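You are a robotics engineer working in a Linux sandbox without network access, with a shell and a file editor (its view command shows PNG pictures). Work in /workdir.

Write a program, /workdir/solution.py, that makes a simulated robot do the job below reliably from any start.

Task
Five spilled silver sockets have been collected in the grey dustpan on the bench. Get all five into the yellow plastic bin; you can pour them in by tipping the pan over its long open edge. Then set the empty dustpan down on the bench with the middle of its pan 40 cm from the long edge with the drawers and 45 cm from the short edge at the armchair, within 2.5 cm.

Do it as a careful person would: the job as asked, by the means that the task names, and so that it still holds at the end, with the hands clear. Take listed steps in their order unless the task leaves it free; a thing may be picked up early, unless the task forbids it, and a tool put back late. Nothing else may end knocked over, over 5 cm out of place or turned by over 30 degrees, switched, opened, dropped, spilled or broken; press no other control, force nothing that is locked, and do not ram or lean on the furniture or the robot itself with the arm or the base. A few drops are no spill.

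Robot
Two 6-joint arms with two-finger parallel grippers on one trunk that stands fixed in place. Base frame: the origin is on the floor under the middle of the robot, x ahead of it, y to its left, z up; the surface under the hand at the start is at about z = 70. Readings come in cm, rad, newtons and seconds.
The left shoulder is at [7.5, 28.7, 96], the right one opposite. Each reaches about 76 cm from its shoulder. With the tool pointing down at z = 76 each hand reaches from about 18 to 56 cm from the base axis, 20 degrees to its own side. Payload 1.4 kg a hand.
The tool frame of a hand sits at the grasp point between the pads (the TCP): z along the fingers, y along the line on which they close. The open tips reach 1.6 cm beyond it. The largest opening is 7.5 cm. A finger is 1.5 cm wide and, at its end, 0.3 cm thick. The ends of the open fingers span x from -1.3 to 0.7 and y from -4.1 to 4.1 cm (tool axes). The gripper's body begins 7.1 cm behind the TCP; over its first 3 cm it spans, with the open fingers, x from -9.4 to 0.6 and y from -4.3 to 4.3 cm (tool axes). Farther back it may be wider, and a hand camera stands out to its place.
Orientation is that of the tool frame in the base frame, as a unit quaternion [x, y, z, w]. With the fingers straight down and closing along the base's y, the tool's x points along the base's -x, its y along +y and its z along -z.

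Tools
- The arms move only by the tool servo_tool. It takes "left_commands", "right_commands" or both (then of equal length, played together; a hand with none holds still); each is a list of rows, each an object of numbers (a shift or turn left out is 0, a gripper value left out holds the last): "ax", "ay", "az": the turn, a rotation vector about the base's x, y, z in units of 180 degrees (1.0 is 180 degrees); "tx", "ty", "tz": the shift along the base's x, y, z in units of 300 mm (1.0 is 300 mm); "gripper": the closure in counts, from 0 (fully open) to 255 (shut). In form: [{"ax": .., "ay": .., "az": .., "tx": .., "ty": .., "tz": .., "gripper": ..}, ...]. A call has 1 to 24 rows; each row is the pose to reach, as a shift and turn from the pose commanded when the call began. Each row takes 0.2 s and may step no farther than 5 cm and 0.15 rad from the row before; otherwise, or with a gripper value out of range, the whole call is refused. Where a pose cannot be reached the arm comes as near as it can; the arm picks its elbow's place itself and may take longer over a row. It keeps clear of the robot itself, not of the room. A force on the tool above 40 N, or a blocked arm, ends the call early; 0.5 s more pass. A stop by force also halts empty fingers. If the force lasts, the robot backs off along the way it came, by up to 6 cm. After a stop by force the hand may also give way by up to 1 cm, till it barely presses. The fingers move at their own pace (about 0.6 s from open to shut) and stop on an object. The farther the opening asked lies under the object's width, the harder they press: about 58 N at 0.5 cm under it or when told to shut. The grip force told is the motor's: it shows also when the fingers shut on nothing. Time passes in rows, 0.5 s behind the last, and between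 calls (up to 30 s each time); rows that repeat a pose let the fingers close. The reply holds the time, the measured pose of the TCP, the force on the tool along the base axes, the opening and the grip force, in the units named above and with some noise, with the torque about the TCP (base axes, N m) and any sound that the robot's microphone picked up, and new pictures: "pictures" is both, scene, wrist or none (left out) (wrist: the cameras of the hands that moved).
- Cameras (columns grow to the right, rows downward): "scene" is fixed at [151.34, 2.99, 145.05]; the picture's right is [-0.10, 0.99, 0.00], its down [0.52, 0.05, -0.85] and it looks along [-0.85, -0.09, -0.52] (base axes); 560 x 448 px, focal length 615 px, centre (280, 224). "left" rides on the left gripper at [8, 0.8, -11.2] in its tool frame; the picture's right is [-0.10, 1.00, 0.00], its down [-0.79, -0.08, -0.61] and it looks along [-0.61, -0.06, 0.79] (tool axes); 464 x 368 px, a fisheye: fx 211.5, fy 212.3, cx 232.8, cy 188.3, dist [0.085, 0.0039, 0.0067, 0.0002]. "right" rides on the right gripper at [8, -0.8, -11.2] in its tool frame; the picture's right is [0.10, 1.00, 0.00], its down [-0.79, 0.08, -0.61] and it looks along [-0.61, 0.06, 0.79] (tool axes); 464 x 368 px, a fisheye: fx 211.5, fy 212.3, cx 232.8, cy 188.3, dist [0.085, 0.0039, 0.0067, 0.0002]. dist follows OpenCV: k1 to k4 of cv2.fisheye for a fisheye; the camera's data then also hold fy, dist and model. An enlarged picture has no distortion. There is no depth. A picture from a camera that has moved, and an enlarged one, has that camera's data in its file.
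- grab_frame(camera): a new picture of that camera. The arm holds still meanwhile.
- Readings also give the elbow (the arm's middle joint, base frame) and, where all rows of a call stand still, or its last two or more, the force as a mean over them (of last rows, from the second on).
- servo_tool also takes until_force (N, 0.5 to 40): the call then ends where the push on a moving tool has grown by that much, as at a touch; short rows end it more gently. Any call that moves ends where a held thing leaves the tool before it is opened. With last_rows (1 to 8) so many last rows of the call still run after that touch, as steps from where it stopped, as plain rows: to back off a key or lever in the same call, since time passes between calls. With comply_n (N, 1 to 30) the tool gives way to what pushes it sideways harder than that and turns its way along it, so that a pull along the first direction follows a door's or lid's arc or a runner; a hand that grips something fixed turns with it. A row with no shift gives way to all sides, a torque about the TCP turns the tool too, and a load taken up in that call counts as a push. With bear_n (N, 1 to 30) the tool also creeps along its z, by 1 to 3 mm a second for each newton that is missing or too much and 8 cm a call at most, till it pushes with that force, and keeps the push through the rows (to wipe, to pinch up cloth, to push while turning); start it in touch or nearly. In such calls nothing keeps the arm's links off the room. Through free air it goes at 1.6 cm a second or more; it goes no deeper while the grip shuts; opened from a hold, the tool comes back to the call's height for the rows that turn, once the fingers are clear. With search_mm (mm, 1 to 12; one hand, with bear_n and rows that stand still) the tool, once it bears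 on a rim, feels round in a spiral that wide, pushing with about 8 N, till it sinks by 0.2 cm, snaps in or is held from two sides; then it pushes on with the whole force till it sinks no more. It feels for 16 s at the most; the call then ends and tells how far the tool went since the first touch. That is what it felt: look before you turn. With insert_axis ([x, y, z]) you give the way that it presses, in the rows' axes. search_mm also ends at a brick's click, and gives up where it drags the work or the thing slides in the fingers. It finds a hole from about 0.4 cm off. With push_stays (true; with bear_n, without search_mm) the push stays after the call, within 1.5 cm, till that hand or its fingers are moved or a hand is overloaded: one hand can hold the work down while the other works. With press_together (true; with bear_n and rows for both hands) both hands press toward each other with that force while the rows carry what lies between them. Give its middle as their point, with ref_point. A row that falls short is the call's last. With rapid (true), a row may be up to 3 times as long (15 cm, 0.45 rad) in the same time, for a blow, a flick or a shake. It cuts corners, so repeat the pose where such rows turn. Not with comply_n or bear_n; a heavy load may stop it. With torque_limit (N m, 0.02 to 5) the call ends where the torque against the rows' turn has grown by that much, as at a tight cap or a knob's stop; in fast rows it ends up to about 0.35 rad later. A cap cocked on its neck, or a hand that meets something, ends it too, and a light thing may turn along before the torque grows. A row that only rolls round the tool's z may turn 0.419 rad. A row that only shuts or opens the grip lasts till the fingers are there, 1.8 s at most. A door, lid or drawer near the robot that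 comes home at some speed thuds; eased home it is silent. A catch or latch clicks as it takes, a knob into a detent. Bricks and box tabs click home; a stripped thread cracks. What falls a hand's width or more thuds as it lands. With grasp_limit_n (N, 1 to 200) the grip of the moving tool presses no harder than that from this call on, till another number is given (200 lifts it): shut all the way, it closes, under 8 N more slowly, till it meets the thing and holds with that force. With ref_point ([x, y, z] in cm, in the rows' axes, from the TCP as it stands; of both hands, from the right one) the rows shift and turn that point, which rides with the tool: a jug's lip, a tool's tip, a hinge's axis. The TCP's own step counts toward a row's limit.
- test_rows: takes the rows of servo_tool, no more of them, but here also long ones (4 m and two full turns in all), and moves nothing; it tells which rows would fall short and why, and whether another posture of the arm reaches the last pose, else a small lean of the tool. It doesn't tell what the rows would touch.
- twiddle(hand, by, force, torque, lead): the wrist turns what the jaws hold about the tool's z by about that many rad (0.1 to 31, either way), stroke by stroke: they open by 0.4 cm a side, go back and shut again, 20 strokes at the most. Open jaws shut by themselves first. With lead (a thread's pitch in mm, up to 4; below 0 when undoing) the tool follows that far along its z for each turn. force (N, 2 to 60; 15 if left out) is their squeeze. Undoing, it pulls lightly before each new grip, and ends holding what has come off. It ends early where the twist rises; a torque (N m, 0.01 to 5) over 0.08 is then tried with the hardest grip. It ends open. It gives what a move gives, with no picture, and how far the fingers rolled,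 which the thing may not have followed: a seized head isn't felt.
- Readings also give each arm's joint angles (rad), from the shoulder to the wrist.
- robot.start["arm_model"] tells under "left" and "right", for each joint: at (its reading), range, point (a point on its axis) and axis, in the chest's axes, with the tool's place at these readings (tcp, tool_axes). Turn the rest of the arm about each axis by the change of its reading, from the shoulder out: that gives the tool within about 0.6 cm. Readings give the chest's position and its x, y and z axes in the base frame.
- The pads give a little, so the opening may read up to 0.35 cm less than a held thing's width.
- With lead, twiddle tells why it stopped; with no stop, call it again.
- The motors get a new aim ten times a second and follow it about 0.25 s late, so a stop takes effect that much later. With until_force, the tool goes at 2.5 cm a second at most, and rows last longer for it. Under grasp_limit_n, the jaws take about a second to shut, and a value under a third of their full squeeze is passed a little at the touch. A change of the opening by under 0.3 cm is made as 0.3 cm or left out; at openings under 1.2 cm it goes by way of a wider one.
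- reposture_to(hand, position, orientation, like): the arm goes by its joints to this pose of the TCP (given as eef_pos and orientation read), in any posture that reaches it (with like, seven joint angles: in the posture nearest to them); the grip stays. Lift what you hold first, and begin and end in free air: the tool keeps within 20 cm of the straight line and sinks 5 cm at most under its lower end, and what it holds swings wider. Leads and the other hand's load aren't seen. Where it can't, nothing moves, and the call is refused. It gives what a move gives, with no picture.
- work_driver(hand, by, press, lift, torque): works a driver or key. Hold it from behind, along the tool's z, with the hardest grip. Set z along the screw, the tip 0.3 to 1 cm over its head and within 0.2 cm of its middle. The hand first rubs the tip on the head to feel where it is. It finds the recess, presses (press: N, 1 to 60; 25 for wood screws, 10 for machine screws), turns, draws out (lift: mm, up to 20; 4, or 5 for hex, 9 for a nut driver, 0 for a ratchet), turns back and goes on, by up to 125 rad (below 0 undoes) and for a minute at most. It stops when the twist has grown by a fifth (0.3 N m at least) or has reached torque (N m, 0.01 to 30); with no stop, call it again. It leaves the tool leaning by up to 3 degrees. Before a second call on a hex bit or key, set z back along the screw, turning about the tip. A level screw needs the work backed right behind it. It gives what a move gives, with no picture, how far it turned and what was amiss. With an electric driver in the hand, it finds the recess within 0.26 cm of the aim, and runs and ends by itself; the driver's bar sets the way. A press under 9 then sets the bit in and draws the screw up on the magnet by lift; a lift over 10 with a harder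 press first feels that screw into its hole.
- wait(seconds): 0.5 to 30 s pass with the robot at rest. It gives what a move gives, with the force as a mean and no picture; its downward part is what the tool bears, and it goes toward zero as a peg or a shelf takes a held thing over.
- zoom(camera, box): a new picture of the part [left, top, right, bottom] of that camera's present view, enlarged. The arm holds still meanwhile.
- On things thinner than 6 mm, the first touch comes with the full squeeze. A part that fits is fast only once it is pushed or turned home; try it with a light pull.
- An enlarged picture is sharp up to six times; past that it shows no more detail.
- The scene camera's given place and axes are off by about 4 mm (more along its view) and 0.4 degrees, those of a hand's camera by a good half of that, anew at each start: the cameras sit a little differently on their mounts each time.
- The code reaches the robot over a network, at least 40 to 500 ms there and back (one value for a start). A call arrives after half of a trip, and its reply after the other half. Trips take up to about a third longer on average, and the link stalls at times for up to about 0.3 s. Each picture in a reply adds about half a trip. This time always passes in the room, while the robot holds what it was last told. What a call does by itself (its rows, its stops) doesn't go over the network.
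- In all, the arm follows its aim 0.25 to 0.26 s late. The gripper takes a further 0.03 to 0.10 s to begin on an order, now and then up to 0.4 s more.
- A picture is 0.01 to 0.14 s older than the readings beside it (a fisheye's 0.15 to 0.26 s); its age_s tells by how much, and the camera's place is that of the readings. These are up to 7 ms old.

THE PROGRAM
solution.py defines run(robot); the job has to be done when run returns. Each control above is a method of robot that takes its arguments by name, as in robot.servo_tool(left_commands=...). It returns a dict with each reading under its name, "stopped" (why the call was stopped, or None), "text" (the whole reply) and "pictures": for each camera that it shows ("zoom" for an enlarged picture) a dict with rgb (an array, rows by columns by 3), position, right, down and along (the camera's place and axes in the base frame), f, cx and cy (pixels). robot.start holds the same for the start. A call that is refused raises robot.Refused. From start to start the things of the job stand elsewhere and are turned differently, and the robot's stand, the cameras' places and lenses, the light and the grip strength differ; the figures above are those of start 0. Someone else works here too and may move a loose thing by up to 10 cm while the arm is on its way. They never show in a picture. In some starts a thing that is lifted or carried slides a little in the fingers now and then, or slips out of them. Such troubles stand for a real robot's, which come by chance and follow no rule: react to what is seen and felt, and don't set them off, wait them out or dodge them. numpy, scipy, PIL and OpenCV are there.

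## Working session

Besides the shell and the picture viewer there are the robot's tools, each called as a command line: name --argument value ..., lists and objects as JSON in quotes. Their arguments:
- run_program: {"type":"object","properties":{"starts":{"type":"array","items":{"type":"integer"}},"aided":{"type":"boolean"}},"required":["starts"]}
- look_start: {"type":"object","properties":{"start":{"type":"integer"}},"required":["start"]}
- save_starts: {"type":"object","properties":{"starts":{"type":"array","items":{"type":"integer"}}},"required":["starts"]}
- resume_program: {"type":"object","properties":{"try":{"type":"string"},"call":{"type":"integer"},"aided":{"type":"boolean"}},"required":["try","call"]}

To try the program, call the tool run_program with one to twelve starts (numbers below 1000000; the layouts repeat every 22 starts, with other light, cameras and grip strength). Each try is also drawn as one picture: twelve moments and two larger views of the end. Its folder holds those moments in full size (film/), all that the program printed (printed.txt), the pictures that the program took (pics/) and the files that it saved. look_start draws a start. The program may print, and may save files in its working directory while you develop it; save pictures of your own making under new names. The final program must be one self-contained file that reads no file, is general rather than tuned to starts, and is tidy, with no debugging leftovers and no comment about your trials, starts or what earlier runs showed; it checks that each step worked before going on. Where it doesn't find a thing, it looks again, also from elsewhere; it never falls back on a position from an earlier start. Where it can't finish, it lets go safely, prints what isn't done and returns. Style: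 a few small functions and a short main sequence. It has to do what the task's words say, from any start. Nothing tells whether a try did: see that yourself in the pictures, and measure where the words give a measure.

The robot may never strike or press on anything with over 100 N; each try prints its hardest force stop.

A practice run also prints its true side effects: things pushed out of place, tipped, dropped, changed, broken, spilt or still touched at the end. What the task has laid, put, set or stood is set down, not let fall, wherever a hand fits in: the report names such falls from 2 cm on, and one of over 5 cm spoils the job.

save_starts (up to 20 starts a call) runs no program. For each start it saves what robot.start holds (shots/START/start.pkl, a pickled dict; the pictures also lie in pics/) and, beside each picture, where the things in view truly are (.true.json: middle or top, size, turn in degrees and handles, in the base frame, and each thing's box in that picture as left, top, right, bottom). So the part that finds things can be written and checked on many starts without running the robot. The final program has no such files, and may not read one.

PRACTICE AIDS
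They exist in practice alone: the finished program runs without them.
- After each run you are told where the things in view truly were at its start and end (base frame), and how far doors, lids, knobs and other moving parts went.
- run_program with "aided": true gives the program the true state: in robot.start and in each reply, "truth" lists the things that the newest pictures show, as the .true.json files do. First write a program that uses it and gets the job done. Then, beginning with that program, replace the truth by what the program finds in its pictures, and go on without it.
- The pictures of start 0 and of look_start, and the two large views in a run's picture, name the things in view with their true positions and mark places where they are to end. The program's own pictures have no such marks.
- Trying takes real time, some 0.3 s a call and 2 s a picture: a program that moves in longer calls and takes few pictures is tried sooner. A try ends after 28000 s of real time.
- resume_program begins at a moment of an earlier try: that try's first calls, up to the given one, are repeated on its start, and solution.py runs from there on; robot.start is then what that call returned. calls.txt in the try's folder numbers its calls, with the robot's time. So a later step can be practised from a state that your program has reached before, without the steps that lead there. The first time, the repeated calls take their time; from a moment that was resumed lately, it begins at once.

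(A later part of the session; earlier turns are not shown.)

View /workdir/pics/m0.png

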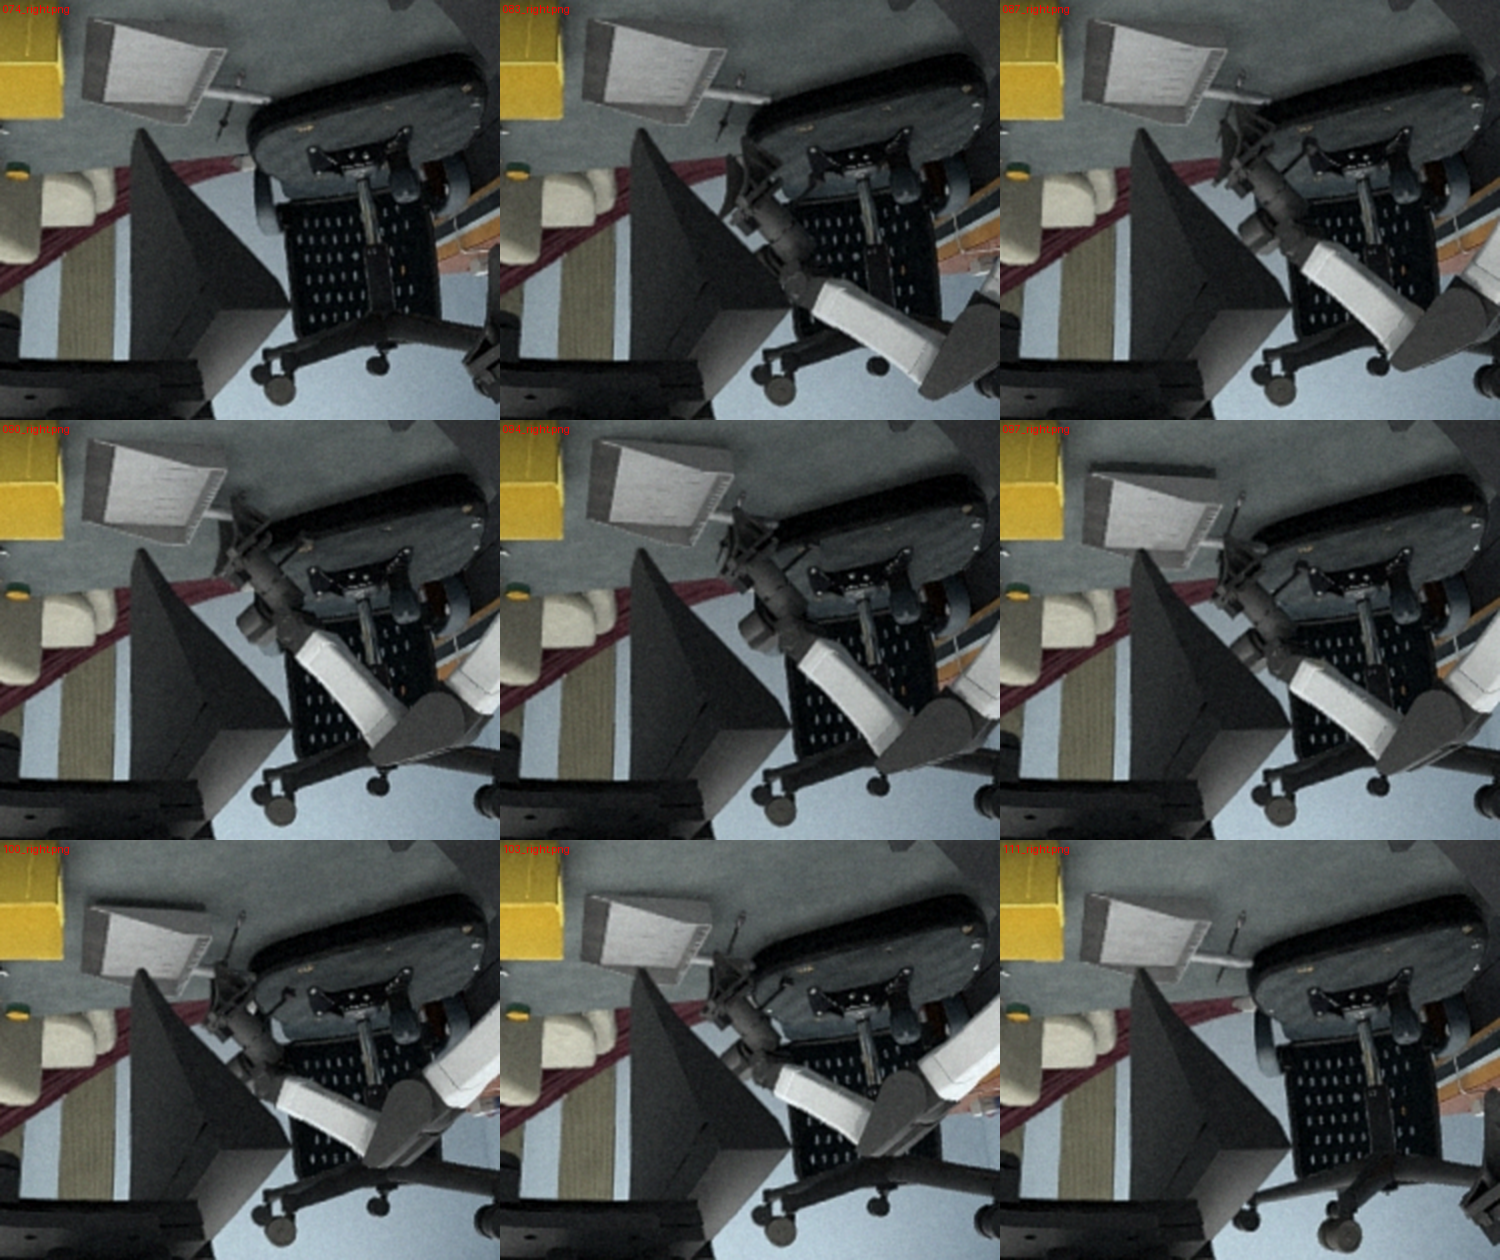

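```bash
cd /workdir && ls && cat src/0_head.py src/2_arms.py src/3_plan.py
```

```text
build.sh
cases.pkl
common.py
data.py
devlib.py
e1.py
edit.py
ends.py
kin.py
kin2.py
lg.sh
main.py
meas.py
mont.py
pics
runs
s1.py
s2.py
s3.py
s4.py
shots
sol_v1.py
solution.py
src
src_bak1
src_bak2
src_bak3
src_bak4
star.py
start0
summ.py
t_cases.py
t_det.py
t_det2.py
t_fk.py
t_floor.py
t_floor2.py
t_j.py
t_jam.py
t_light.py
t_look.py
t_mask.py
t_mem.py
t_plan.py
t_plan2.py
t_plan3.py
t_plan4.py
t_rect.py
t_show.py
t_shown.py
t_sock.py
t_steep.py
t_survey.py
t_vp.py
vt.py
"""Pours the sockets from the dustpan into the yellow bin, then sets the pan down at the asked place.

Lengths are in cm and poses are 4x4 matrices in the base frame. The pan's frame lies under the middle of
its pan with x toward the open edge. The bench's frame lies at the corner where the drawer edge meets
the armchair edge, with x along the drawer edge toward the armchair and y across the bench.
"""
from contextlib import suppress

import cv2
import numpy as np
from numpy.linalg import inv, norm
from scipy import ndimage
from scipy.optimize import least_squares
from scipy.spatial import KDTree
from scipy.spatial.transform import Rotation

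# The job
BENCH_Z = 70.0
GOAL_ON_BENCH = np.array([-45.0, 40.0, 0.0])
TOLERANCE, MOST_STEPS, MOST_POURS = 1.0, 8, 3

# The things' sizes, the open fingers' play round a grip, and the heights passed on the way down to it
BIN_HALF = np.array([7.3, 11.6])
BIN_HEIGHT = 12.5
WALL_WIDTH, HANDLE_WIDTH, PLAY = 0.3, 2.2, 4.2
SAFE_HEIGHT, APPROACH = 20.0, [(15, 11), (7, 5.5), (3, 0)]
PAN_CORNERS = np.array([[11.4, -12.2, 0], [11.4, 12.2, 0], [-10.2, 12.2, 0], [-23, 0, 5], [-10.2, -12.2, 0]])
PAN_OUTLINE = np.linspace(PAN_CORNERS, np.roll(PAN_CORNERS, 1, 0), 12).reshape(-1, 3)

# Edge directions told apart, and how far a pose may be from the expected one (shift in cm, turn in rad)
DIRECTIONS = 12
FIXED = [0] * 6
SCENE_CAMERA_SLACK = [0.4] * 3 + [0.007] * 3
HAND_CAMERA_SLACK = [0.8] * 3 + [0.06] * 3
ANYWHERE = [17, 24, 0, 0, 0, 1.6]
NEARBY = [5, 5, 0, 0, 0, 0.3]
IN_HAND = [1.2] * 3 + [0.09] * 3

# The robot's build, and joint angles at which the hand cameras overlook the bench
SIDE = {"left": 1, "right": -1}
OTHER = {"left": "right", "right": "left"}
JOINT_LOW = np.array([-2.58, -1.53, 0.04, -1.53, 0.04, -2.05])
JOINT_HIGH = np.array([3.01, 2.05, 3.05, 1.53, 3.10, 2.05])
UPPER_ARM, FOREARM, ELBOW_BEND, WRIST_LINK = 26.4, 25.22, 0.2402, 7.4
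LONGEST_SPAN = 50.0
TCP_FROM_WRIST = np.array([4.41, 0.0, 16.63])
HAND_CAMERA = np.array([8.0, 0.0, -11.2])
PARKED = [0.25, -0.6, 1.75, 1.47, 1.57, 0]
VIEWPOINTS = [{"left": PARKED, "right": PARKED},
              {"left": PARKED, "right": [-0.3, 0.3, 1.05, 1.47, 1.57, -0.8]},
              {"left": [0.55, -0.3, 1.45, 1.47, 1.57, 0], "right": [0.55, -0.1, 1.35, 1.47, 1.57, 0.3]}]
TRUNK_FRONT, TRUNK_BOTTOM, TRUNK_TOP = 17.0, 80.5, 86.0


class Failed(Exception):
    """A step did not work."""


# ---------------------------------------------------------------- geometry

def frame(position, rotation):
    """The pose, or stack of poses, with this position and rotation."""
    position, matrix = np.asarray(position, float), rotation.as_matrix()
    out = np.zeros(np.broadcast_shapes(position.shape[:-1], matrix.shape[:-2]) + (4, 4))
    out[..., :3, :3], out[..., :3, 3], out[..., 3, 3] = matrix, position, 1
    return out


def pose(position=(0, 0, 0), axes="z", degrees=0):
    return frame(position, Rotation.from_euler(axes, degrees, degrees=True))


def apply(poses, points):
    return np.atleast_2d(points) @ np.swapaxes(poses[..., :3, :3], -1, -2) + poses[..., None, :3, 3]


def nudged(start, change):
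    """The pose shifted by change[:3] and turned in place by the rotation vector change[3:]."""
    turn = Rotation.from_rotvec(change[..., 3:]) * Rotation.from_matrix(start[:3, :3])
    return frame(start[:3, 3] + change[..., :3], turn)


def difference(start, end):
    turn = Rotation.from_matrix(end[:3, :3] @ start[:3, :3].T)
    return np.r_[end[:3, 3] - start[:3, 3], turn.as_rotvec()]


def heading(of):
    return np.degrees(np.arctan2(of[1, 0], of[0, 0]))


def standing(over):
    """The level pose on the bench under this one."""
    return pose([*over[:2, 3], BENCH_Z], "z", heading(over))


# ---------------------------------------------------------------- arms

def tool_pose(hand, joints):
    side, q = SIDE[hand], np.degrees(joints)
    return (pose([6, 30 * side, 96], "z", -side * q[0]) @ pose([2, 0, 0], "y", q[1])
            @ pose([0, 0, UPPER_ARM], "y", q[2]) @ pose([-6, 0, 24.5], "y", q[3])
            @ pose([0, 0, WRIST_LINK], "XZ", [side * (90 - q[4]), -side * q[5]]) @ pose(TCP_FROM_WRIST))


def joint_angles(hand, tools):
    """The joints for these tool poses, drawn in as far as keeps the elbow bent, and the cm of reach to spare."""
    side, axes = SIDE[hand], tools[..., :3, :3]
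    wrist = tools[..., :3, 3] - axes @ TCP_FROM_WRIST - [6, 30 * side, 96]
    swing = np.arctan2(wrist[..., 1], wrist[..., 0])
    cos, sin = np.cos(swing)[..., None], np.sin(swing)[..., None]
    outward, across = cos * axes[..., 0, :] + sin * axes[..., 1, :], cos * axes[..., 1, :] - sin * axes[..., 0, :]
    pitch = np.arctan2(outward[..., 2], axes[..., 2, 2]) % (2 * np.pi)
    out = norm(wrist[..., :2], axis=-1) - 2 - WRIST_LINK * np.sin(pitch)
    up = wrist[..., 2] - WRIST_LINK * np.cos(pitch)
    spare = np.sqrt(np.maximum(LONGEST_SPAN ** 2 - up ** 2, 0)) - out
    out = out + np.minimum(spare, 0)
    span = np.hypot(out, up)
    bend = np.arccos(np.clip((span ** 2 - UPPER_ARM ** 2 - FOREARM ** 2) / (2 * UPPER_ARM * FOREARM), -1, 1))
    shoulder = np.arctan2(out, up) - np.arctan2(FOREARM * np.sin(bend), UPPER_ARM + FOREARM * np.cos(bend))
    elbow = bend + ELBOW_BEND
    yaw = np.pi / 2 + side * np.arcsin(np.clip(across[..., 2], -1, 1))
    roll = -side * np.arctan2(across[..., 0], across[..., 1])
    joints = np.stack([-side * swing, shoulder, elbow, pitch - shoulder - elbow, yaw, roll], -1)
    return joints, spare


def ease(hand, tools):
    """How far the poses are from a joint's end (rad), full stretch or the trunk (dm); below 0 is out of reach."""
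    joints, spare = joint_angles(hand, tools)
    parts = apply(tools, [HAND_CAMERA, -TCP_FROM_WRIST])
    height = parts[..., 2] - np.clip(parts[..., 2], TRUNK_BOTTOM, TRUNK_TOP)
    gap = (np.hypot(np.maximum(parts[..., 0] - TRUNK_FRONT, 0), height) - [2.5, 4.5]).min(-1)
    return np.minimum(np.minimum(joints - JOINT_LOW, JOINT_HIGH - joints).min(-1), np.minimum(spare + 1, gap) / 10)


def nearest_joints(hand, tool):
    return joint_angles(hand, tool)[0].clip(JOINT_LOW + 0.03, JOINT_HIGH - 0.03)


class Arms:
    """Moves the hands. A hand's aim is where it would be if no load made it sag."""

    def __init__(self, robot):
        self.robot, self.readings = robot, robot.start
        self.aim = {hand: self.tool(hand) for hand in SIDE}

    def tool(self, hand):
        return frame(self.readings[hand + "_eef_pos"], Rotation.from_quat(self.readings[hand + "_orientation"]))

    def opening(self, hand):
        return self.readings[hand + "_opening"]

    def play(self, hand, path, opening=None):
        """Commands one pose a row; fails if the hand is stopped or loses what it holds."""
        grip = {} if opening is None else {"gripper": round(255 * (1 - opening / 7.5))}
        for part in np.array_split(path, len(path) // 24 + 1):
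            changes = [difference(self.aim[hand], aim) / np.repeat([30, np.pi], 3) for aim in part]
            rows = [dict(zip(("tx", "ty", "tz", "ax", "ay", "az"), change.tolist()), **grip) for change in changes]
            self.readings = self.robot.servo_tool(**{hand + "_commands": rows})
            self.aim[hand] = self.tool(hand) if self.readings["stopped"] else part[-1]
            if self.readings["stopped"]:
                raise Failed(self.readings["stopped"])

    def move(self, hand, *stops, pace=0.8, opening=None, loaded=True):
        """Goes through the poses in straight lines, aiming off by the present sag unless the load comes off."""
        sag = difference(self.tool(hand), self.aim[hand]) * loaded
        path = [self.aim[hand]]
        for stop in stops:
            change = difference(path[-1], tool_pose(hand, nearest_joints(hand, nudged(stop, sag))))
            count = int(max(norm(change[:3]) / 5, norm(change[3:]) / 0.15) / pace) + 1
            path += list(nudged(path[-1], np.linspace(0, change, count + 1)[1:]))
        self.play(hand, path[1:] + path[-1:], opening)

    def swing(self, hand, joints, opening):
        """Goes a long way with an empty hand, turning all joints evenly."""
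        way = np.linspace(nearest_joints(hand, self.aim[hand]), joints, 7)[1:]
        self.move(hand, *[tool_pose(hand, between) for between in way], opening=opening, loaded=False)
        self.aim[hand] = self.tool(hand)

    def grip(self, hand, opening):
        self.play(hand, [self.aim[hand]] * 3, opening)

    def park(self, hand, joints):
        """Takes the empty hand up and back to where its camera overlooks the bench."""
        if np.abs(nearest_joints(hand, self.tool(hand)) - joints).max() > 0.12:
            rise = BENCH_Z + SAFE_HEIGHT - self.tool(hand)[2, 3]
            if rise > 0:
                self.move(hand, *[hover(self.tool(hand), rise * part) for part in (0.2, 0.4, 1)], pace=0.4, loaded=False)
            self.swing(hand, joints, 7.5)
# ---------------------------------------------------------------- planning

def wall_grip(side, lean):
    """The tool in the pan's frame, pinching the back wall to one side of the handle."""
    return pose([-10.1, 7 * side, 2.5], "ZY", [-90 * side, 180 - lean])


def handle_grip(lean, turn):
    return pose([-15.5, 0, 4.3], "YZ", [180 - lean, turn])


WALL_GRIPS = [wall_grip(side, lean) for lean in (40, 30, 20) for side in (-1, 1)]
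HANDLE_GRIPS = [handle_grip(lean, turn) for lean in (25, 40, 0) for turn in (0, 180)]
CARRY_TILT = (-8, 8)

# Moves over the bin, through (pitch, roll, height). The sockets are gathered in a back corner and tipped out
# in one sweep, which gives them a run-up over the pan's lip; a second round clears any that stayed behind.
GATHER, AIM, LEVEL = [(-26, 28, 10)], [(10, 28, 1.5)], [(20, 20, 7), (0, 0, 7)]
SWEEP = [(pitch, 28, 1.5) for pitch in (20, 30, 41)]
POUR_MOVES = [[(*CARRY_TILT, 7)]] + [GATHER, AIM, SWEEP, LEVEL] * 2


def hover(tool, height):
    """A pose over a grip; near the trunk it is shifted the way the fingers lean, so that the camera passes."""
    ahead = -tool[:2, 0] / norm(tool[:2, 0])
    shift = np.clip(1.4 * (TRUNK_FRONT + 7 - apply(tool, HAND_CAMERA)[0, 0]), 0, min(0.55 * height, 7))
    return pose([*ahead * shift, height]) @ tool


def tilted(position, yaw, grip, pitch, roll):
    """The pan pitched toward its open edge and rolled toward the side at which it is gripped."""
    return pose(position, "ZYX", [yaw, pitch, -np.sign(round(grip[1, 3] / 7)) * roll])


def over_bin(bin_pose, yaw, grip, pitch, roll, height):
    """The pan with the lower end of its open edge this high over the bin's rim, just short of the middle."""
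    spout = np.array([11.0, 11.0 * np.sign(grip[1, 3]), 0])
    lead = apply(pose(degrees=yaw), spout * [0.12, 0.05, 0])[0]
    return tilted(bin_pose[:3, 3] + [0, 0, BIN_HEIGHT + height] - lead, yaw, grip, pitch, roll) @ pose(-spout)


def bin_gap(bin_pose, points):
    """The least distance from the bin to the points."""
    outside = np.abs(apply(inv(bin_pose), points)) - [*BIN_HALF, BIN_HEIGHT]
    return norm(np.maximum(outside, 0), axis=1).min()


def grip_ease(hand, pan, grip, bin_pose):
    tool = pan @ grip
    if bin_gap(bin_pose, apply(tool, [HAND_CAMERA, [0, 0, 0]])) < 4:
        return -1
    return ease(hand, np.array([hover(tool, height) for height in np.ravel(APPROACH)])).min()


def pour_yaw(hand, grip, pan, bin_pose):
    """A heading at which this grip can pour, keeping the pan over the free space that it comes from."""
    toward = bin_pose[:2, 3] - pan[:2, 3]
    wanted = np.degrees(np.arctan2(toward[1], toward[0])) - 30 * np.sign(grip[1, 3])
    for yaw in wanted + np.array(sorted(range(-50, 51, 5), key=abs)):
        pans = [over_bin(bin_pose, yaw, grip, *stage) for stage in np.vstack(POUR_MOVES) + [0, 0, 3]]
        if ease(hand, np.array(pans) @ grip).min() > 0.15:
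            return yaw
    return None


def plan_pour(pan, bin_pose):
    """The hand and grip with which the pan can be taken from there and poured, or None."""
    for grip in WALL_GRIPS:
        for hand in SIDE:
            if grip_ease(hand, pan, grip, bin_pose) > 0.1 and pour_yaw(hand, grip, pan, bin_pose) is not None:
                return hand, grip
    return None


def passable(hand, pans, grip, bin_pose, room):
    """Whether the hand can carry the pan through these poses and keep this far from the bin."""
    way = np.concatenate([nudged(a, np.outer(np.linspace(0, 1, 9), difference(a, b))) for a, b in zip(pans, pans[1:])])
    return ease(hand, way @ grip).min() > 0.15 and bin_gap(bin_pose, apply(way, PAN_OUTLINE).reshape(-1, 3)) > room


def plan_landing(hand, grip, now, goal, home, bin_pose):
    """A way down to the goal or, where this grip cannot get there, to the nearest place toward home."""
    toward_shoulder = np.array([6, 30 * SIDE[hand], BENCH_Z]) - goal
    toward_shoulder /= norm(toward_shoulder)
    spots = [goal + short * toward_shoulder for short in range(0, 7, 2)] + list(np.linspace(goal, home[:3, 3], 7)[1:])
    for room in (3, 1.5):
        for spot in spots:
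            for turn in sorted(range(-25, 26, 5), key=abs):
                place = pose(spot, "z", heading(home) + turn)
                for inward in (0, 3, 6):
                    way = [pose(inward * toward_shoulder + [0, 0, BIN_HEIGHT + 4]) @ place, pose([0, 0, 4]) @ place, place]
                    if passable(hand, [now] + way, grip, bin_pose, room):
                        return way
    raise Failed("there is no free way down for the dustpan")


def plan_shift(pan, goal, bin_pose):
    """The hand, the grip and a low way round the bin with which the pan gets from there to the goal."""
    up, middle = np.array([0, 0, 3.5]), (pan[:3, 3] + goal) / 2
    aside = (middle - bin_pose[:3, 3]) / norm(middle - bin_pose[:3, 3])
    for room, most in ((2.5, 20), (1.0, 20), (0.2, 45)):
        for turn in sorted(range(-most, most + 1, 5), key=abs):
            place = pose(goal, "z", heading(pan) + turn)
            for detour in (0, 4, 8):
                way = [pose(up) @ pan, pose(middle + up + detour * aside, "z", heading(place)), pose(up) @ place, place]
                for grip in HANDLE_GRIPS + WALL_GRIPS:
                    for hand in SIDE:
                        if (min(grip_ease(hand, end, grip, bin_pose) for end in (pan, place)) > 0.1
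                                and passable(hand, way, grip, bin_pose, room)):
                            return hand, grip, way
    raise Failed("no hand can take the dustpan from where it is to the asked place")
```

```bash
cd /workdir && cat src/4_steps.py && cat star.py && cat build.sh && ls runs | tail -30
```

```text
# ---------------------------------------------------------------- holding the pan

def has_moved(before, after):
    return norm(apply(before, PAN_CORNERS) - apply(after, PAN_CORNERS), axis=1).max() > 2.5


class Hold:
    """The pan in one hand: entering takes it, and leaving sets it down."""

    def __init__(self, arms, eyes, hand, grip):
        self.arms, self.eyes, self.hand, self.grip = arms, eyes, hand, grip
        self.home = self.target = eyes.pan.pose
        self.width = WALL_WIDTH if abs(grip[1, 3]) > 1 else HANDLE_WIDTH

    def __enter__(self):
        """Goes down to the grip in stages, correcting by the cameras after each, and shuts on the pan."""
        arms, eyes, hand, bin_before = self.arms, self.eyes, self.hand, self.eyes.bin.pose
        arms.park(OTHER[hand], PARKED)
        arms.swing(hand, nearest_joints(hand, hover(self.home @ self.grip, SAFE_HEIGHT)), self.width + PLAY)
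        for stage, heights in enumerate(APPROACH):
            to_reading = eyes.as_read(hand) if stage else np.eye(4)
            arms.move(hand, *[to_reading @ hover(eyes.pan.pose @ self.grip, height) for height in heights], pace=0.3)
            seen = eyes.recheck(SIDE if heights[-1] else [OTHER[hand]])
            if not seen or has_moved(self.home, eyes.pan.pose) or has_moved(bin_before, eyes.bin.pose):
                raise Failed("the dustpan or the bin is no longer seen where it was")
        self.tool = inv(eyes.pan.pose) @ arms.tool(hand)
        arms.grip(hand, 0)
        if not self.holding():
            arms.grip(hand, self.width + PLAY)
            raise Failed("the fingers missed the dustpan")
        return self

    def __exit__(self, trouble, *_):
        """After a trouble the pan first goes back to where it stood."""
        try:
            if trouble and self.holding():
                self.land([self.raised(self.target[2, 3] - BENCH_Z + 3), self.raised(5), self.home])
        finally:
            self.let_go()

    def let_go(self):
        """Lowers the pan till the bench takes its weight and opens, anew if the hand is stopped."""
        down = pose([0, 0, -0.3]) @ standing(self.target) @ self.tool
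        for _ in range(3):
            with suppress(Failed):
                if self.holding():
                    self.arms.move(self.hand, down, pace=0.15, loaded=False)
                self.arms.grip(self.hand, self.width + PLAY)
                break

    def holding(self):
        return 0.4 * self.width < self.arms.opening(self.hand) < self.width + 0.5

    def raised(self, height):
        """The pan this high over where it stood, tilted back so that nothing rolls out."""
        position = (hover(self.home @ self.grip, height) @ inv(self.grip))[:3, 3]
        return tilted(position, heading(self.home), self.grip, *CARRY_TILT)

    def carry(self, *pans, pace):
        """Takes the pan through these poses, sees how it now sits in the fingers and tells how far off it is."""
        self.arms.move(self.hand, *[pan @ self.tool for pan in pans], pace=pace)
        if not self.holding():
            raise Failed("the dustpan slipped out of the fingers")
        tool = self.arms.tool(self.hand)
        pan = self.eyes.follow(tool @ inv(self.tool), OTHER[self.hand])
        self.tool, self.target = inv(pan) @ tool, pans[-1]
        return norm(pan[:2, 3] - self.target[:2, 3])

    def land(self, way):
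        """Follows the way to just over its end on the bench."""
        for stop in way[:-1]:
            self.carry(stop, pace=0.35)
        self.carry(pose([0, 0, 1]) @ way[-1], pace=0.15)

    def pour(self):
        """Lifts the pan, tips it over one end of its open edge into the bin, and levels it."""
        for height in (5, 7, SAFE_HEIGHT):
            self.carry(self.raised(height), pace=0.2)
        bin_, grip = self.eyes.bin, self.grip
        yaw = pour_yaw(self.hand, grip, self.home, bin_.pose)
        if yaw is None:
            raise Failed("the bin is out of reach with this grip")
        for move in POUR_MOVES:
            for stages in [move] + [move[-1:]] * 3:
                if self.carry(*[over_bin(bin_.pose, yaw, grip, *stage) for stage in stages], pace=0.3) < 2.5:
                    break
            else:
                raise Failed("the dustpan does not get over the bin")


# ---------------------------------------------------------------- the job

class Job:
    """The steps, and which of them is due by what the cameras show."""

    def __init__(self, robot):
        self.arms, self.eyes, self.pours, self.pan_places = Arms(robot), Eyes(robot), 0, []
        self.emptied = self.placed = False

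    def look_round(self):
        """Takes both hands clear, finds the things, from other viewpoints if need be, and sees what is done."""
        arms, eyes = self.arms, self.eyes
        for viewpoint in VIEWPOINTS:
            for hand in sorted(SIDE, key=lambda hand: arms.tool(hand)[2, 3]):
                arms.park(hand, viewpoint[hand])
            if (eyes.trusted and eyes.recheck(SIDE)) or eyes.survey():
                self.pan_places.append(eyes.pan.pose[:3, 3])
                self.emptied = self.pours > 0 and eyes.pan_is_empty()
                self.placed = norm(self.pan_places[-1] - eyes.goal()) < TOLERANCE
                return
        raise Failed("the dustpan, the bin or the bench's corner is not to be seen")

    def next_step(self):
        """Pours or places; a pan that no hand can pour from where it stands goes between its first place and the goal."""
        eyes = self.eyes
        if self.emptied or self.pours == MOST_POURS:
            self.shift_pan(eyes.goal())
        elif plan := plan_pour(eyes.pan.pose, eyes.bin.pose):
            self.empty_pan(*plan)
        else:
            self.shift_pan((self.pan_places[0] + self.pan_places[-1] + eyes.goal()) / 3)

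    def empty_pan(self, hand, grip):
        with Hold(self.arms, self.eyes, hand, grip) as hold:
            hold.pour()
            self.pours += 1
            hold.land(plan_landing(hand, grip, hold.target, self.eyes.goal(), hold.home, self.eyes.bin.pose))

    def shift_pan(self, place):
        hand, grip, way = plan_shift(self.eyes.pan.pose, place, self.eyes.bin.pose)
        with Hold(self.arms, self.eyes, hand, grip) as hold:
            hold.land(way)


def run(robot):
    job = Job(robot)
    for steps_left in range(MOST_STEPS, -1, -1):
        try:
            job.look_round()
            if (job.emptied and job.placed) or not steps_left:
                break
            job.next_step()
        except (Failed, robot.Refused) as trouble:
            print("Trouble:", trouble)
    print("The dustpan is emptied over the bin." if job.emptied else "Not done: the sockets are not all in the bin.")
    print("The dustpan is at the asked place." if job.placed else "Not done: the dustpan is not at the asked place.")
exec(open('/workdir/vt.py').read()); exec(open('/workdir/src/2_arms.py').read()+'\n'+open('/workdir/src/3_plan.py').read())
HUB=np.array([-91.2,65.7]); A0=np.arctan2(49.1-65.7,-67.6+91.2)
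def star(bench,spin=False):
    pts=[]
    for a in A0+np.arange(0,2*np.pi-.01,2*np.pi/(40 if spin else 5)):
        tip=HUB+28.3*np.array([np.cos(a),np.sin(a)])
        pts+=[np.linspace([*HUB,42],[*tip,47.5],15),np.linspace([*tip,47.5],[*tip,54.5],5)]
    return apply(bench,np.vstack(pts))
def links(hand,joints):
    side,q=SIDE[hand],np.degrees(joints)
    a=pose([6,30*side,96],'z',-side*q[0])@pose([2,0,0],'y',q[1]); b=a@pose([0,0,UPPER_ARM],'y',q[2]); c=b@pose([-6,0,24.5],'y',q[3]); d=c@pose([0,0,WRIST_LINK])
    P=[a[:3,3],b[:3,3],apply(b,[-6,0,5])[0],c[:3,3],d[:3,3],tool_pose(hand,joints)[:3,3]]
    return np.vstack([np.linspace(u,v,12) for u,v in zip(P,P[1:])])
def gap(S,hand,joints): return norm(links(hand,joints)[:,None]-S,axis=2).min()
if __name__=='__main__':
  for run in sorted(r for p in sys.argv[1:] for r in glob.glob(f'/workdir/runs/{p}*')):
    L=pickle.load(open(run+'/log.pkl','rb')); T={x['name']:x for x in L[0][1]['truth']}
    for t,r,n,k in L[:8]: T={**{x['name']:x for x in r.get('truth') or []},**T}
    S=star(truth(T)['bench']); q0=np.delete(L[0][1]['left_joint angles'],2); out=[f'start {gap(S,"left",q0):.0f}']
    for t,r,n,k in L:
        if n=='servo_tool' and 'left_commands' in k:
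            q=np.delete(r['left_joint angles'],2); out.append(f'{min(gap(S,"left",x) for x in np.linspace(q0,q,9)[1:]):.0f}'); q0=q
    print(run.split('/')[-1],*out)
#!/bin/bash
cd /workdir/src
python3 - $1 <<'P'
import sys,glob
files=sorted(glob.glob('[0-9]_*.py'))+({'dev':['dev.py','dev_eyes.py'],'exp':['exp.py','dev.py','dev_eyes.py'],'final':[]}[sys.argv[1]])
open('../solution.py','w').write('\n\n\n'.join(open(f).read().strip('\n') for f in files)+'\n')
P
023_start95
024_start63
025_start49
025_start57
025_start63
025_start88
025_start91
025_start95
026_start11008
026_start12109
026_start13210
026_start2200
026_start3301
026_start4402
026_start5503
026_start6604
026_start7705
026_start8806
026_start9907
027_start14311
027_start15412
027_start16513
027_start17614
027_start18715
027_start19816
027_start20917
027_start22018
027_start23119
027_start24220
027_start25321
```

```bash
cd /workdir && cat src/1_vision.py; ls runs/027_start24220 runs/027_start24220/film; tail -15 runs/027_start24220/calls.txt | cut -c1-400
```

```text
# ---------------------------------------------------------------- seeing

def grid(xs, ys, zs=0):
    return np.stack(np.meshgrid(xs, ys, zs), -1).reshape(-1, 3).astype(float)


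def edge(*corners, facing=(0, 0, 0), step=2.0):
    """Samples of an edge: each is a point, a point a little farther along, and the side from which it shows."""
    samples = []
    for start, end in zip(np.array(corners, float), np.array(corners[1:], float)):
        count = int(np.ceil(norm(end - start) / step))
        points = np.linspace(start, end, 2 * count + 1)[1::2]
        samples += [(point, point + (end - start) / count / 10, facing) for point in points]
    return np.array(samples)


def both_sides(*edges, mirror=(1, -1, 1)):
    return [*edges, *[samples * mirror for samples in edges]]


class Body:
    """Something with an estimated pose, which lies within about its slack (cm, rad) of the expected one."""

    def expect(self, where, slack):
        self.expected, self.pose, self.slack = where, where, np.array(slack, float)

    def search(self, score, count):
        """Takes on the best-scoring pose: tries many, then improves ever fewer of them in ever smaller steps."""
        def rated(changes, blur):
            parts = np.array_split(changes.reshape(-1, 6), changes.size // 3000 + 1)
            scores = np.concatenate([score(nudged(self.expected, part), blur) for part in parts])
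            return scores.reshape(changes.shape[:-1]) - 0.004 * ((changes / (self.slack + 1e-4)) ** 2).sum(-1)

        random, start = np.random.default_rng(0), difference(self.expected, self.pose)
        tries = random.uniform(-2, 2, (count, 6)) * self.slack
        best = tries[np.argsort(-rated(tries, 2.5))]
        step = np.minimum(np.repeat([0.7, 0.045], 3), self.slack)
        for blur, kept in zip(np.geomspace(2.0, 0.25, 10), np.geomspace(count / 50, 5, 10).astype(int)):
            strides = np.linspace(0, 1.5, count // 5 // kept)[:, None, None] * step * blur
            tries = np.vstack([start, best])[:kept] + strides * random.normal(size=(len(strides), kept, 6))
            scores = rated(tries, blur)
            best = tries[scores.argmax(0), np.arange(kept)][np.argsort(-scores.max(0))]
        self.pose = nudged(self.expected, best[0])


class Thing(Body):
    """A rigid thing, known by its edges and by points that have its colour or lack it."""

    def __init__(self, name, edges, coloured, uncoloured=()):
        self.name, self.edges = name, np.concatenate(edges)
        self.spots = np.vstack([coloured, *uncoloured])
        self.votes = np.where(np.arange(len(self.spots)) < len(coloured), 1, -2) / len(coloured)

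    def find(self, views, count):
        self.search(lambda poses, blur: sum(view.score(self, inv(view.pose) @ poses, blur) for view in views), count)


def pan_model():
    edges = [edge((-10.1, -12.1, 4.8), (-10.1, 12.1, 4.8)),
             edge((11.35, -12.1, 0.1), (11.35, 12.1, 0.1)),
             edge((7, -12, 0.7), (7, 12, 0.7), facing=(0, 0, 1)),
             edge((-10.25, -12.2, 0.1), (-10.25, 12.2, 0.1), facing=(-1, 0, 0)),
             edge((-10, -12, 0.4), (-10, 12, 0.4), facing=(1, 0, 0)),
             *both_sides(edge((-10.1, 12.13, 0.4), (-10.1, 12.13, 4.8), (-5.07, 12.13, 4.8), (10.1, 12.13, 0.36)),
                         edge((-10.2, 12.25, 0.1), (7, 12.25, 0.1), facing=(0, 1, 0)),
                         edge((-10, 12, 0.4), (6, 12, 0.4), facing=(0, -1, 0)))]
    return Thing("pan", edges, np.vstack([grid([-8, -2, 5], [-10, -7, 7, 10], 0.5), grid([-21, -18, -15, -12], 0, 4.8)]))


def bin_model():
    edges = [edge((-7.3, 11.6, 12.4), (7.3, 11.6, 12.4)), edge((-7, -11.4, 6.8), (7, -11.4, 6.8)),
             *both_sides(edge((-6.8, 11.3, 0), (6.8, 11.3, 0), facing=(0, 1, 0))),
             *both_sides(edge((6.9, -11.2, 0), (6.9, 11.2, 0), facing=(1, 0, 0)),
                         edge((6.85, 11.2, 0), (7.3, 11.6, 12.4), (7.3, -11.6, 12.4), (6.85, -11.2, 0)), mirror=(-1, 1, 1))]
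    return Thing("bin", edges, grid([-6, 0, 6], [-9, -3, 3, 9], [1.5, 9]))


def bench_model():
    xs, ys = np.geomspace(1, 120, 10), np.geomspace(1, 70, 9)
    return Thing("bench", [edge((-150, 0, 0), (-30, 0, 0), step=4), edge((-30, 0, 0), (0, 0, 0), (0, 30, 0))],
                 grid(-xs, ys), [grid(-xs, [-1.5, -6, -16]), grid(xs[:4], ys[:7]), grid(range(7, 40, 4), range(3, 70, 6))])


class Picture(Body):
    """A picture and the pose of its camera."""

    def __init__(self, picture):
        self.picture, self.fisheye = picture, "dist" in picture
        axes = Rotation.from_matrix(np.column_stack([picture["right"], picture["down"], picture["along"]]))
        self.stated = frame(picture["position"], axes)
        self.expect(self.stated, HAND_CAMERA_SLACK if self.fisheye else SCENE_CAMERA_SLACK)
        self.rgb = cv2.GaussianBlur(np.asarray(picture["rgb"], np.float32), (0, 0), 0.7)

    def project(self, poses, points):
        """The columns and rows of the points of something that has these poses in the camera's frame."""
        lens, points = self.picture, np.asarray(points, poses.dtype)
        x, y, z = np.moveaxis(poses[..., :3, :3] @ points.T + poses[..., :3, 3:], -2, 0)
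        if self.fisheye:
            off_axis = np.sqrt(x * x + y * y + 1e-9)
            angle = np.minimum(np.arctan2(off_axis, z), 1.5)
            scale = angle * np.polyval(np.array([*lens["dist"][::-1], 1], x.dtype), angle * angle) / off_axis
        else:
            scale = 1 / np.maximum(z, 1)
        return x * scale * lens["f"] + (lens["cx"] - 0.5), y * scale * lens.get("fy", lens["f"]) + (lens["cy"] - 0.5)

    def cells(self, columns, rows):
        """The index of these pixels in the maps, and whether they lie in the picture."""
        row, column = rows.clip(0, self.rgb.shape[0] - 1), columns.clip(0, self.rgb.shape[1] - 1)
        return ((row + 0.5).astype(int), (column + 0.5).astype(int)), (row == rows) & (column == columns)

    def dark_spots(self, pan):
        """For each place in the pan, the contrast of the darkest small spot near it, such as a socket's bore."""
        xs, ys = np.arange(-13, 11, 0.25), np.arange(-16, 16, 0.25)
        cells, _ = self.cells(*self.project(inv(self.pose) @ pan, grid(xs, ys, 2.5)))
        light = ndimage.gaussian_filter(np.log(self.rgb[cells][:, 1] + 4).reshape(len(ys), len(xs)), 1)
        lines = [np.ones((1, 13)), np.ones((13, 1)), np.eye(13), np.eye(13)[::-1]]
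        contrast = np.min([ndimage.black_tophat(light, footprint=line) for line in lines], axis=0)
        return ndimage.maximum_filter(contrast[np.abs(ys) < 12][:, (-8.5 < xs) & (xs < 7)], 9)


class View(Picture):
    """A picture with maps of its edges and colours, to which things are fitted."""

    def __init__(self, picture):
        super().__init__(picture)
        self.map_edges()
        self.map_colours()

    def map_edges(self):
        """For each direction and pixel: how far off the nearest edge running that way is, there and round about."""
        layers = np.dstack([self.rgb[..., 1], 128 + 3 * (self.rgb[..., ::2] - self.rgb[..., 1:2]).clip(-42, 42)])
        edges = cv2.Canny(layers.astype(np.uint8), 30, 60, L2gradient=True) > 0
        down, right = np.gradient(layers, axis=(0, 1))
        turn = np.angle(-ndimage.gaussian_filter(((right + 1j * down) ** 2).sum(-1), 1.0))
        blanks = [~edges | (np.cos(turn - 2 * np.pi * i / DIRECTIONS) < 0.85) for i in range(DIRECTIONS)]
        self.edge_pixels = [KDTree(np.argwhere(~blank)[:, ::-1]) for blank in blanks]
        distances = [cv2.distanceTransform(np.uint8(blank), cv2.DIST_L2, 3) for blank in blanks]
        self.gaps = np.array([cv2.convertScaleAbs(distance) for distance in distances])
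        self.usual_gaps = np.array([cv2.blur(np.minimum(gaps, 60), (41, 41)) for gaps in self.gaps])

    def map_colours(self):
        """Masks of each thing's colour, judged against the commonest colour in front of the robot: the bench's."""
        levels = np.log(cv2.GaussianBlur(self.rgb, (0, 0), 0.8) + 4)
        shade = np.dstack([levels[..., ::2] - levels[..., 1:2], levels[..., 1] / 12])
        cells, shown = self.cells(*self.project(inv(self.pose), grid(range(40, 110, 3), range(-30, 35, 3), BENCH_Z)))
        ahead = shade[cells][shown & (self.rgb[cells][:, 1] > 70)]
        alike = np.abs(ahead[:, None] - ahead).max(-1) < 0.02
        shade -= np.median(ahead[alike[alike.sum(1).argmax()]], axis=0)
        red, blue, light = np.moveaxis(shade, -1, 0)
        self.colours = {"bench": (np.abs(shade).max(-1) < 0.04) & (light < 0.02),
                        "pan": np.abs(shade - [0.07, 0, 0.02]).max(-1) < 0.042,
                        "bin": (blue < -0.25) & (red < 0.5) & (light > -0.02)}

    def outline(self, thing, poses):
        """For the thing's edge samples at these poses in the camera's frame: map index, direction and weight."""
        points, onward, facing = np.moveaxis(thing.edges, 1, 0)
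        pixels = self.project(poses, points)
        right, down = np.subtract(self.project(poses, onward), pixels)
        direction = np.arctan2(down, right)
        cells, shown = self.cells(*pixels)
        shown &= inv(poses)[..., :3, 3] @ facing.T >= (points * facing).sum(1)
        index = (np.rint(direction * (DIRECTIONS / np.pi)).astype(int) % DIRECTIONS, *cells)
        return index, direction, shown * np.minimum(2.5 * np.sqrt(right * right + down * down), 1)

    def score(self, thing, poses, blur):
        """How well the thing at these poses in the camera's frame explains the picture, give or take blur cm."""
        poses, reach = poses.astype(np.float32), np.float32(4.5 * blur)
        index, _, weight = self.outline(thing, poses)
        edges = weight * (np.exp(self.gaps[index] / -reach) - 1 / (1 + self.usual_gaps[index] * (2 / reach)))
        cells, shown = self.cells(*self.project(poses, thing.spots))
        return edges.mean(-1) + 0.4 * (self.colours[thing.name][cells] & shown) @ thing.votes

    def align(self, things):
        self.search(lambda poses, blur: sum(self.score(thing, inv(poses) @ thing.pose, blur) for thing in things), 1500)

    def matches(self, thing, reach):
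        """For each of the thing's edge samples: the nearest edge pixel, and its normal, weighted by nearness."""
        index, direction, weight = self.outline(thing, inv(self.pose) @ thing.pose)
        weight = weight * np.maximum(1 - (self.gaps[index] / reach) ** 2, 0)
        pixels = np.column_stack([index[2], index[1]])
        for way in np.unique(index[0][weight > 0]):
            tree = self.edge_pixels[way]
            pixels[index[0] == way] = tree.data[tree.query(pixels[index[0] == way])[1]]
        return pixels.T, np.array([-np.sin(direction), np.cos(direction)]) * weight

    def support(self, thing):
        """For each of the thing's edge samples, whether the picture has an edge there."""
        index, _, weight = self.outline(thing, inv(self.pose) @ thing.pose)
        return (weight > 0.2) & (self.gaps[index] < 2)


def adjust(views, things):
    """Moves cameras and things within their slack till the things' edges lie on those in the pictures."""
    loose = [body for body in views + things if body.slack.any()]
    slack = np.array([body.slack for body in loose])
    changes = np.array([difference(body.expected, body.pose) for body in loose])

    def misfit(amounts):
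        changes[slack > 0] = amounts * slack[slack > 0]
        for body, change in zip(loose, changes):
            body.pose = nudged(body.expected, change)
        return np.concatenate([amounts] + [
            ((view.project(inv(view.pose) @ thing.pose, thing.edges[:, 0]) - pixels) * normals).sum(0) / 2
            for view, thing, pixels, normals in pairs])

    for reach in (8, 5, 4, 3, 3):
        pairs = [(view, thing, *view.matches(thing, reach)) for view in views for thing in things]
        misfit(least_squares(misfit, changes[slack > 0] / slack[slack > 0], method="lm", ftol=1e-2).x)


class Eyes:
    """Keeps track of the pan, the bin and the bench."""

    def __init__(self, robot):
        self.robot, self.views, self.trusted = robot, {}, {}
        self.things = self.pan, self.bin, self.bench = [pan_model(), bin_model(), bench_model()]

    def view(self, camera):
        """A new picture; a camera that has not moved since the last good look keeps its correction."""
        view, last = View(self.robot.grab_frame(camera=camera)["pictures"][camera]), self.trusted.get(camera)
        if last:
            view.pose = view.stated @ inv(last.stated) @ last.pose
            if (np.abs(difference(last.stated, view.stated)) < np.repeat([0.3, 0.01], 3)).all():
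                view.expect(view.pose, FIXED)
        return view

    def look(self, hands, effort):
        """Fits the things to new pictures from the scene camera and these hands; tells whether all of them show."""
        self.views = {camera: self.view(camera) for camera in ("scene", *hands)}
        views, loose = list(self.views.values()), [thing for thing in self.things if thing.slack.any()]
        moved = [view for view in views[1:] if view.slack.any()]
        if moved:
            for thing in loose:
                thing.find([view for view in views if view not in moved], effort)
            for view in moved:
                view.align(self.things)
        for thing in loose:
            thing.find(views, effort)
        adjust(views, self.things)
        unseen = [thing for thing in loose if not self.shows(thing)]
        for thing in unseen:
            thing.pose = thing.expected
        if not unseen:
            self.trusted.update(self.views)
            self.bench.expect(self.bench.pose, FIXED)
        return not unseen

    def shows(self, thing):
        """Whether the pictures have enough of the thing's edges; of the bench, both edges at its corner."""
        support = np.array([view.support(thing) for view in self.views.values()])
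        if thing is self.bench:
            short = thing.edges[:, 0, 1] > 0
            return support[1:, short].sum(1).max() >= 8 and support[:, ~short].sum() >= 25
        return support.mean(1).max() > (0.45 if thing is self.pan else 0.35)

    def survey(self):
        """Finds the pan and the bin anywhere and, till it is known, the bench's corner."""
        for thing in (self.pan, self.bin):
            thing.expect(pose([52, 0, BENCH_Z]), ANYWHERE)
        if not self.trusted:
            self.bench.expect(pose([45, -45, BENCH_Z], "z", -80), [25, 15, 0, 0, 0, 0.5])
        return self.look(SIDE, 16000)

    def recheck(self, hands):
        """Finds the standing pan and the bin near where they were."""
        for thing in (self.pan, self.bin):
            thing.expect(standing(thing.pose), NEARBY)
        return self.look(hands, 4000)

    def follow(self, pan, free_hand):
        """The held pan's pose: as seen near this one or, if it is hidden, this one."""
        self.pan.expect(pan, IN_HAND)
        self.bin.expect(self.bin.pose, NEARBY)
        self.look([free_hand], 4000)
        return self.pan.pose

    def close_up(self, camera):
        """An enlarged picture of the pan."""
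        view = self.views[camera]
        pixels = np.array(view.project(inv(view.pose) @ self.pan.pose, grid([-13, 12], [-15, 15], [0, 4])), int)
        size = np.array(view.rgb.shape[1::-1])
        box = np.r_[pixels.min(1).clip(0, size - 60), pixels.max(1).clip(60, size)]
        close = Picture(self.robot.zoom(camera=camera, box=box.tolist())["pictures"]["zoom"])
        close.pose = view.pose @ inv(view.stated) @ close.stated
        return close

    def pan_is_empty(self):
        """Whether no two cameras see a dark spot at the same place in the pan."""
        return np.median([self.close_up(camera).dark_spots(self.pan.pose) for camera in self.views], axis=0).max() < 0.3

    def goal(self):
        return apply(self.bench.pose, GOAL_ON_BENCH)[0]

    def as_read(self, hand):
        """Turns true poses near this hand into those that its readings would give."""
        return self.views[hand].stated @ inv(self.views[hand].pose)


runs/027_start24220:
calls.txt
film
film.png
pics
printed.txt
solution.py

runs/027_start24220/film:
00_0s.png
01_15s.png
02_26s.png
03_40s.png
04_54s.png
05_63s.png
06_72s.png
07_83s.png
08_101s.png
09_111s.png
10_118s.png
11_131s.png
94 115.7 s grab_frame
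95 115.9 s grab_frame
96 118.0 s servo_tool
97 118.0 s grab_frame
98 118.2 s grab_frame
99 120.2 s servo_tool
100 122.6 s servo_tool
101 125.2 s servo_tool
102 129.0 s servo_tool
103 129.1 s grab_frame
104 129.3 s grab_frame
105 129.5 s grab_frame
106 130.6 s zoom
107 130.7 s zoom
108 130.8 s zoom
```

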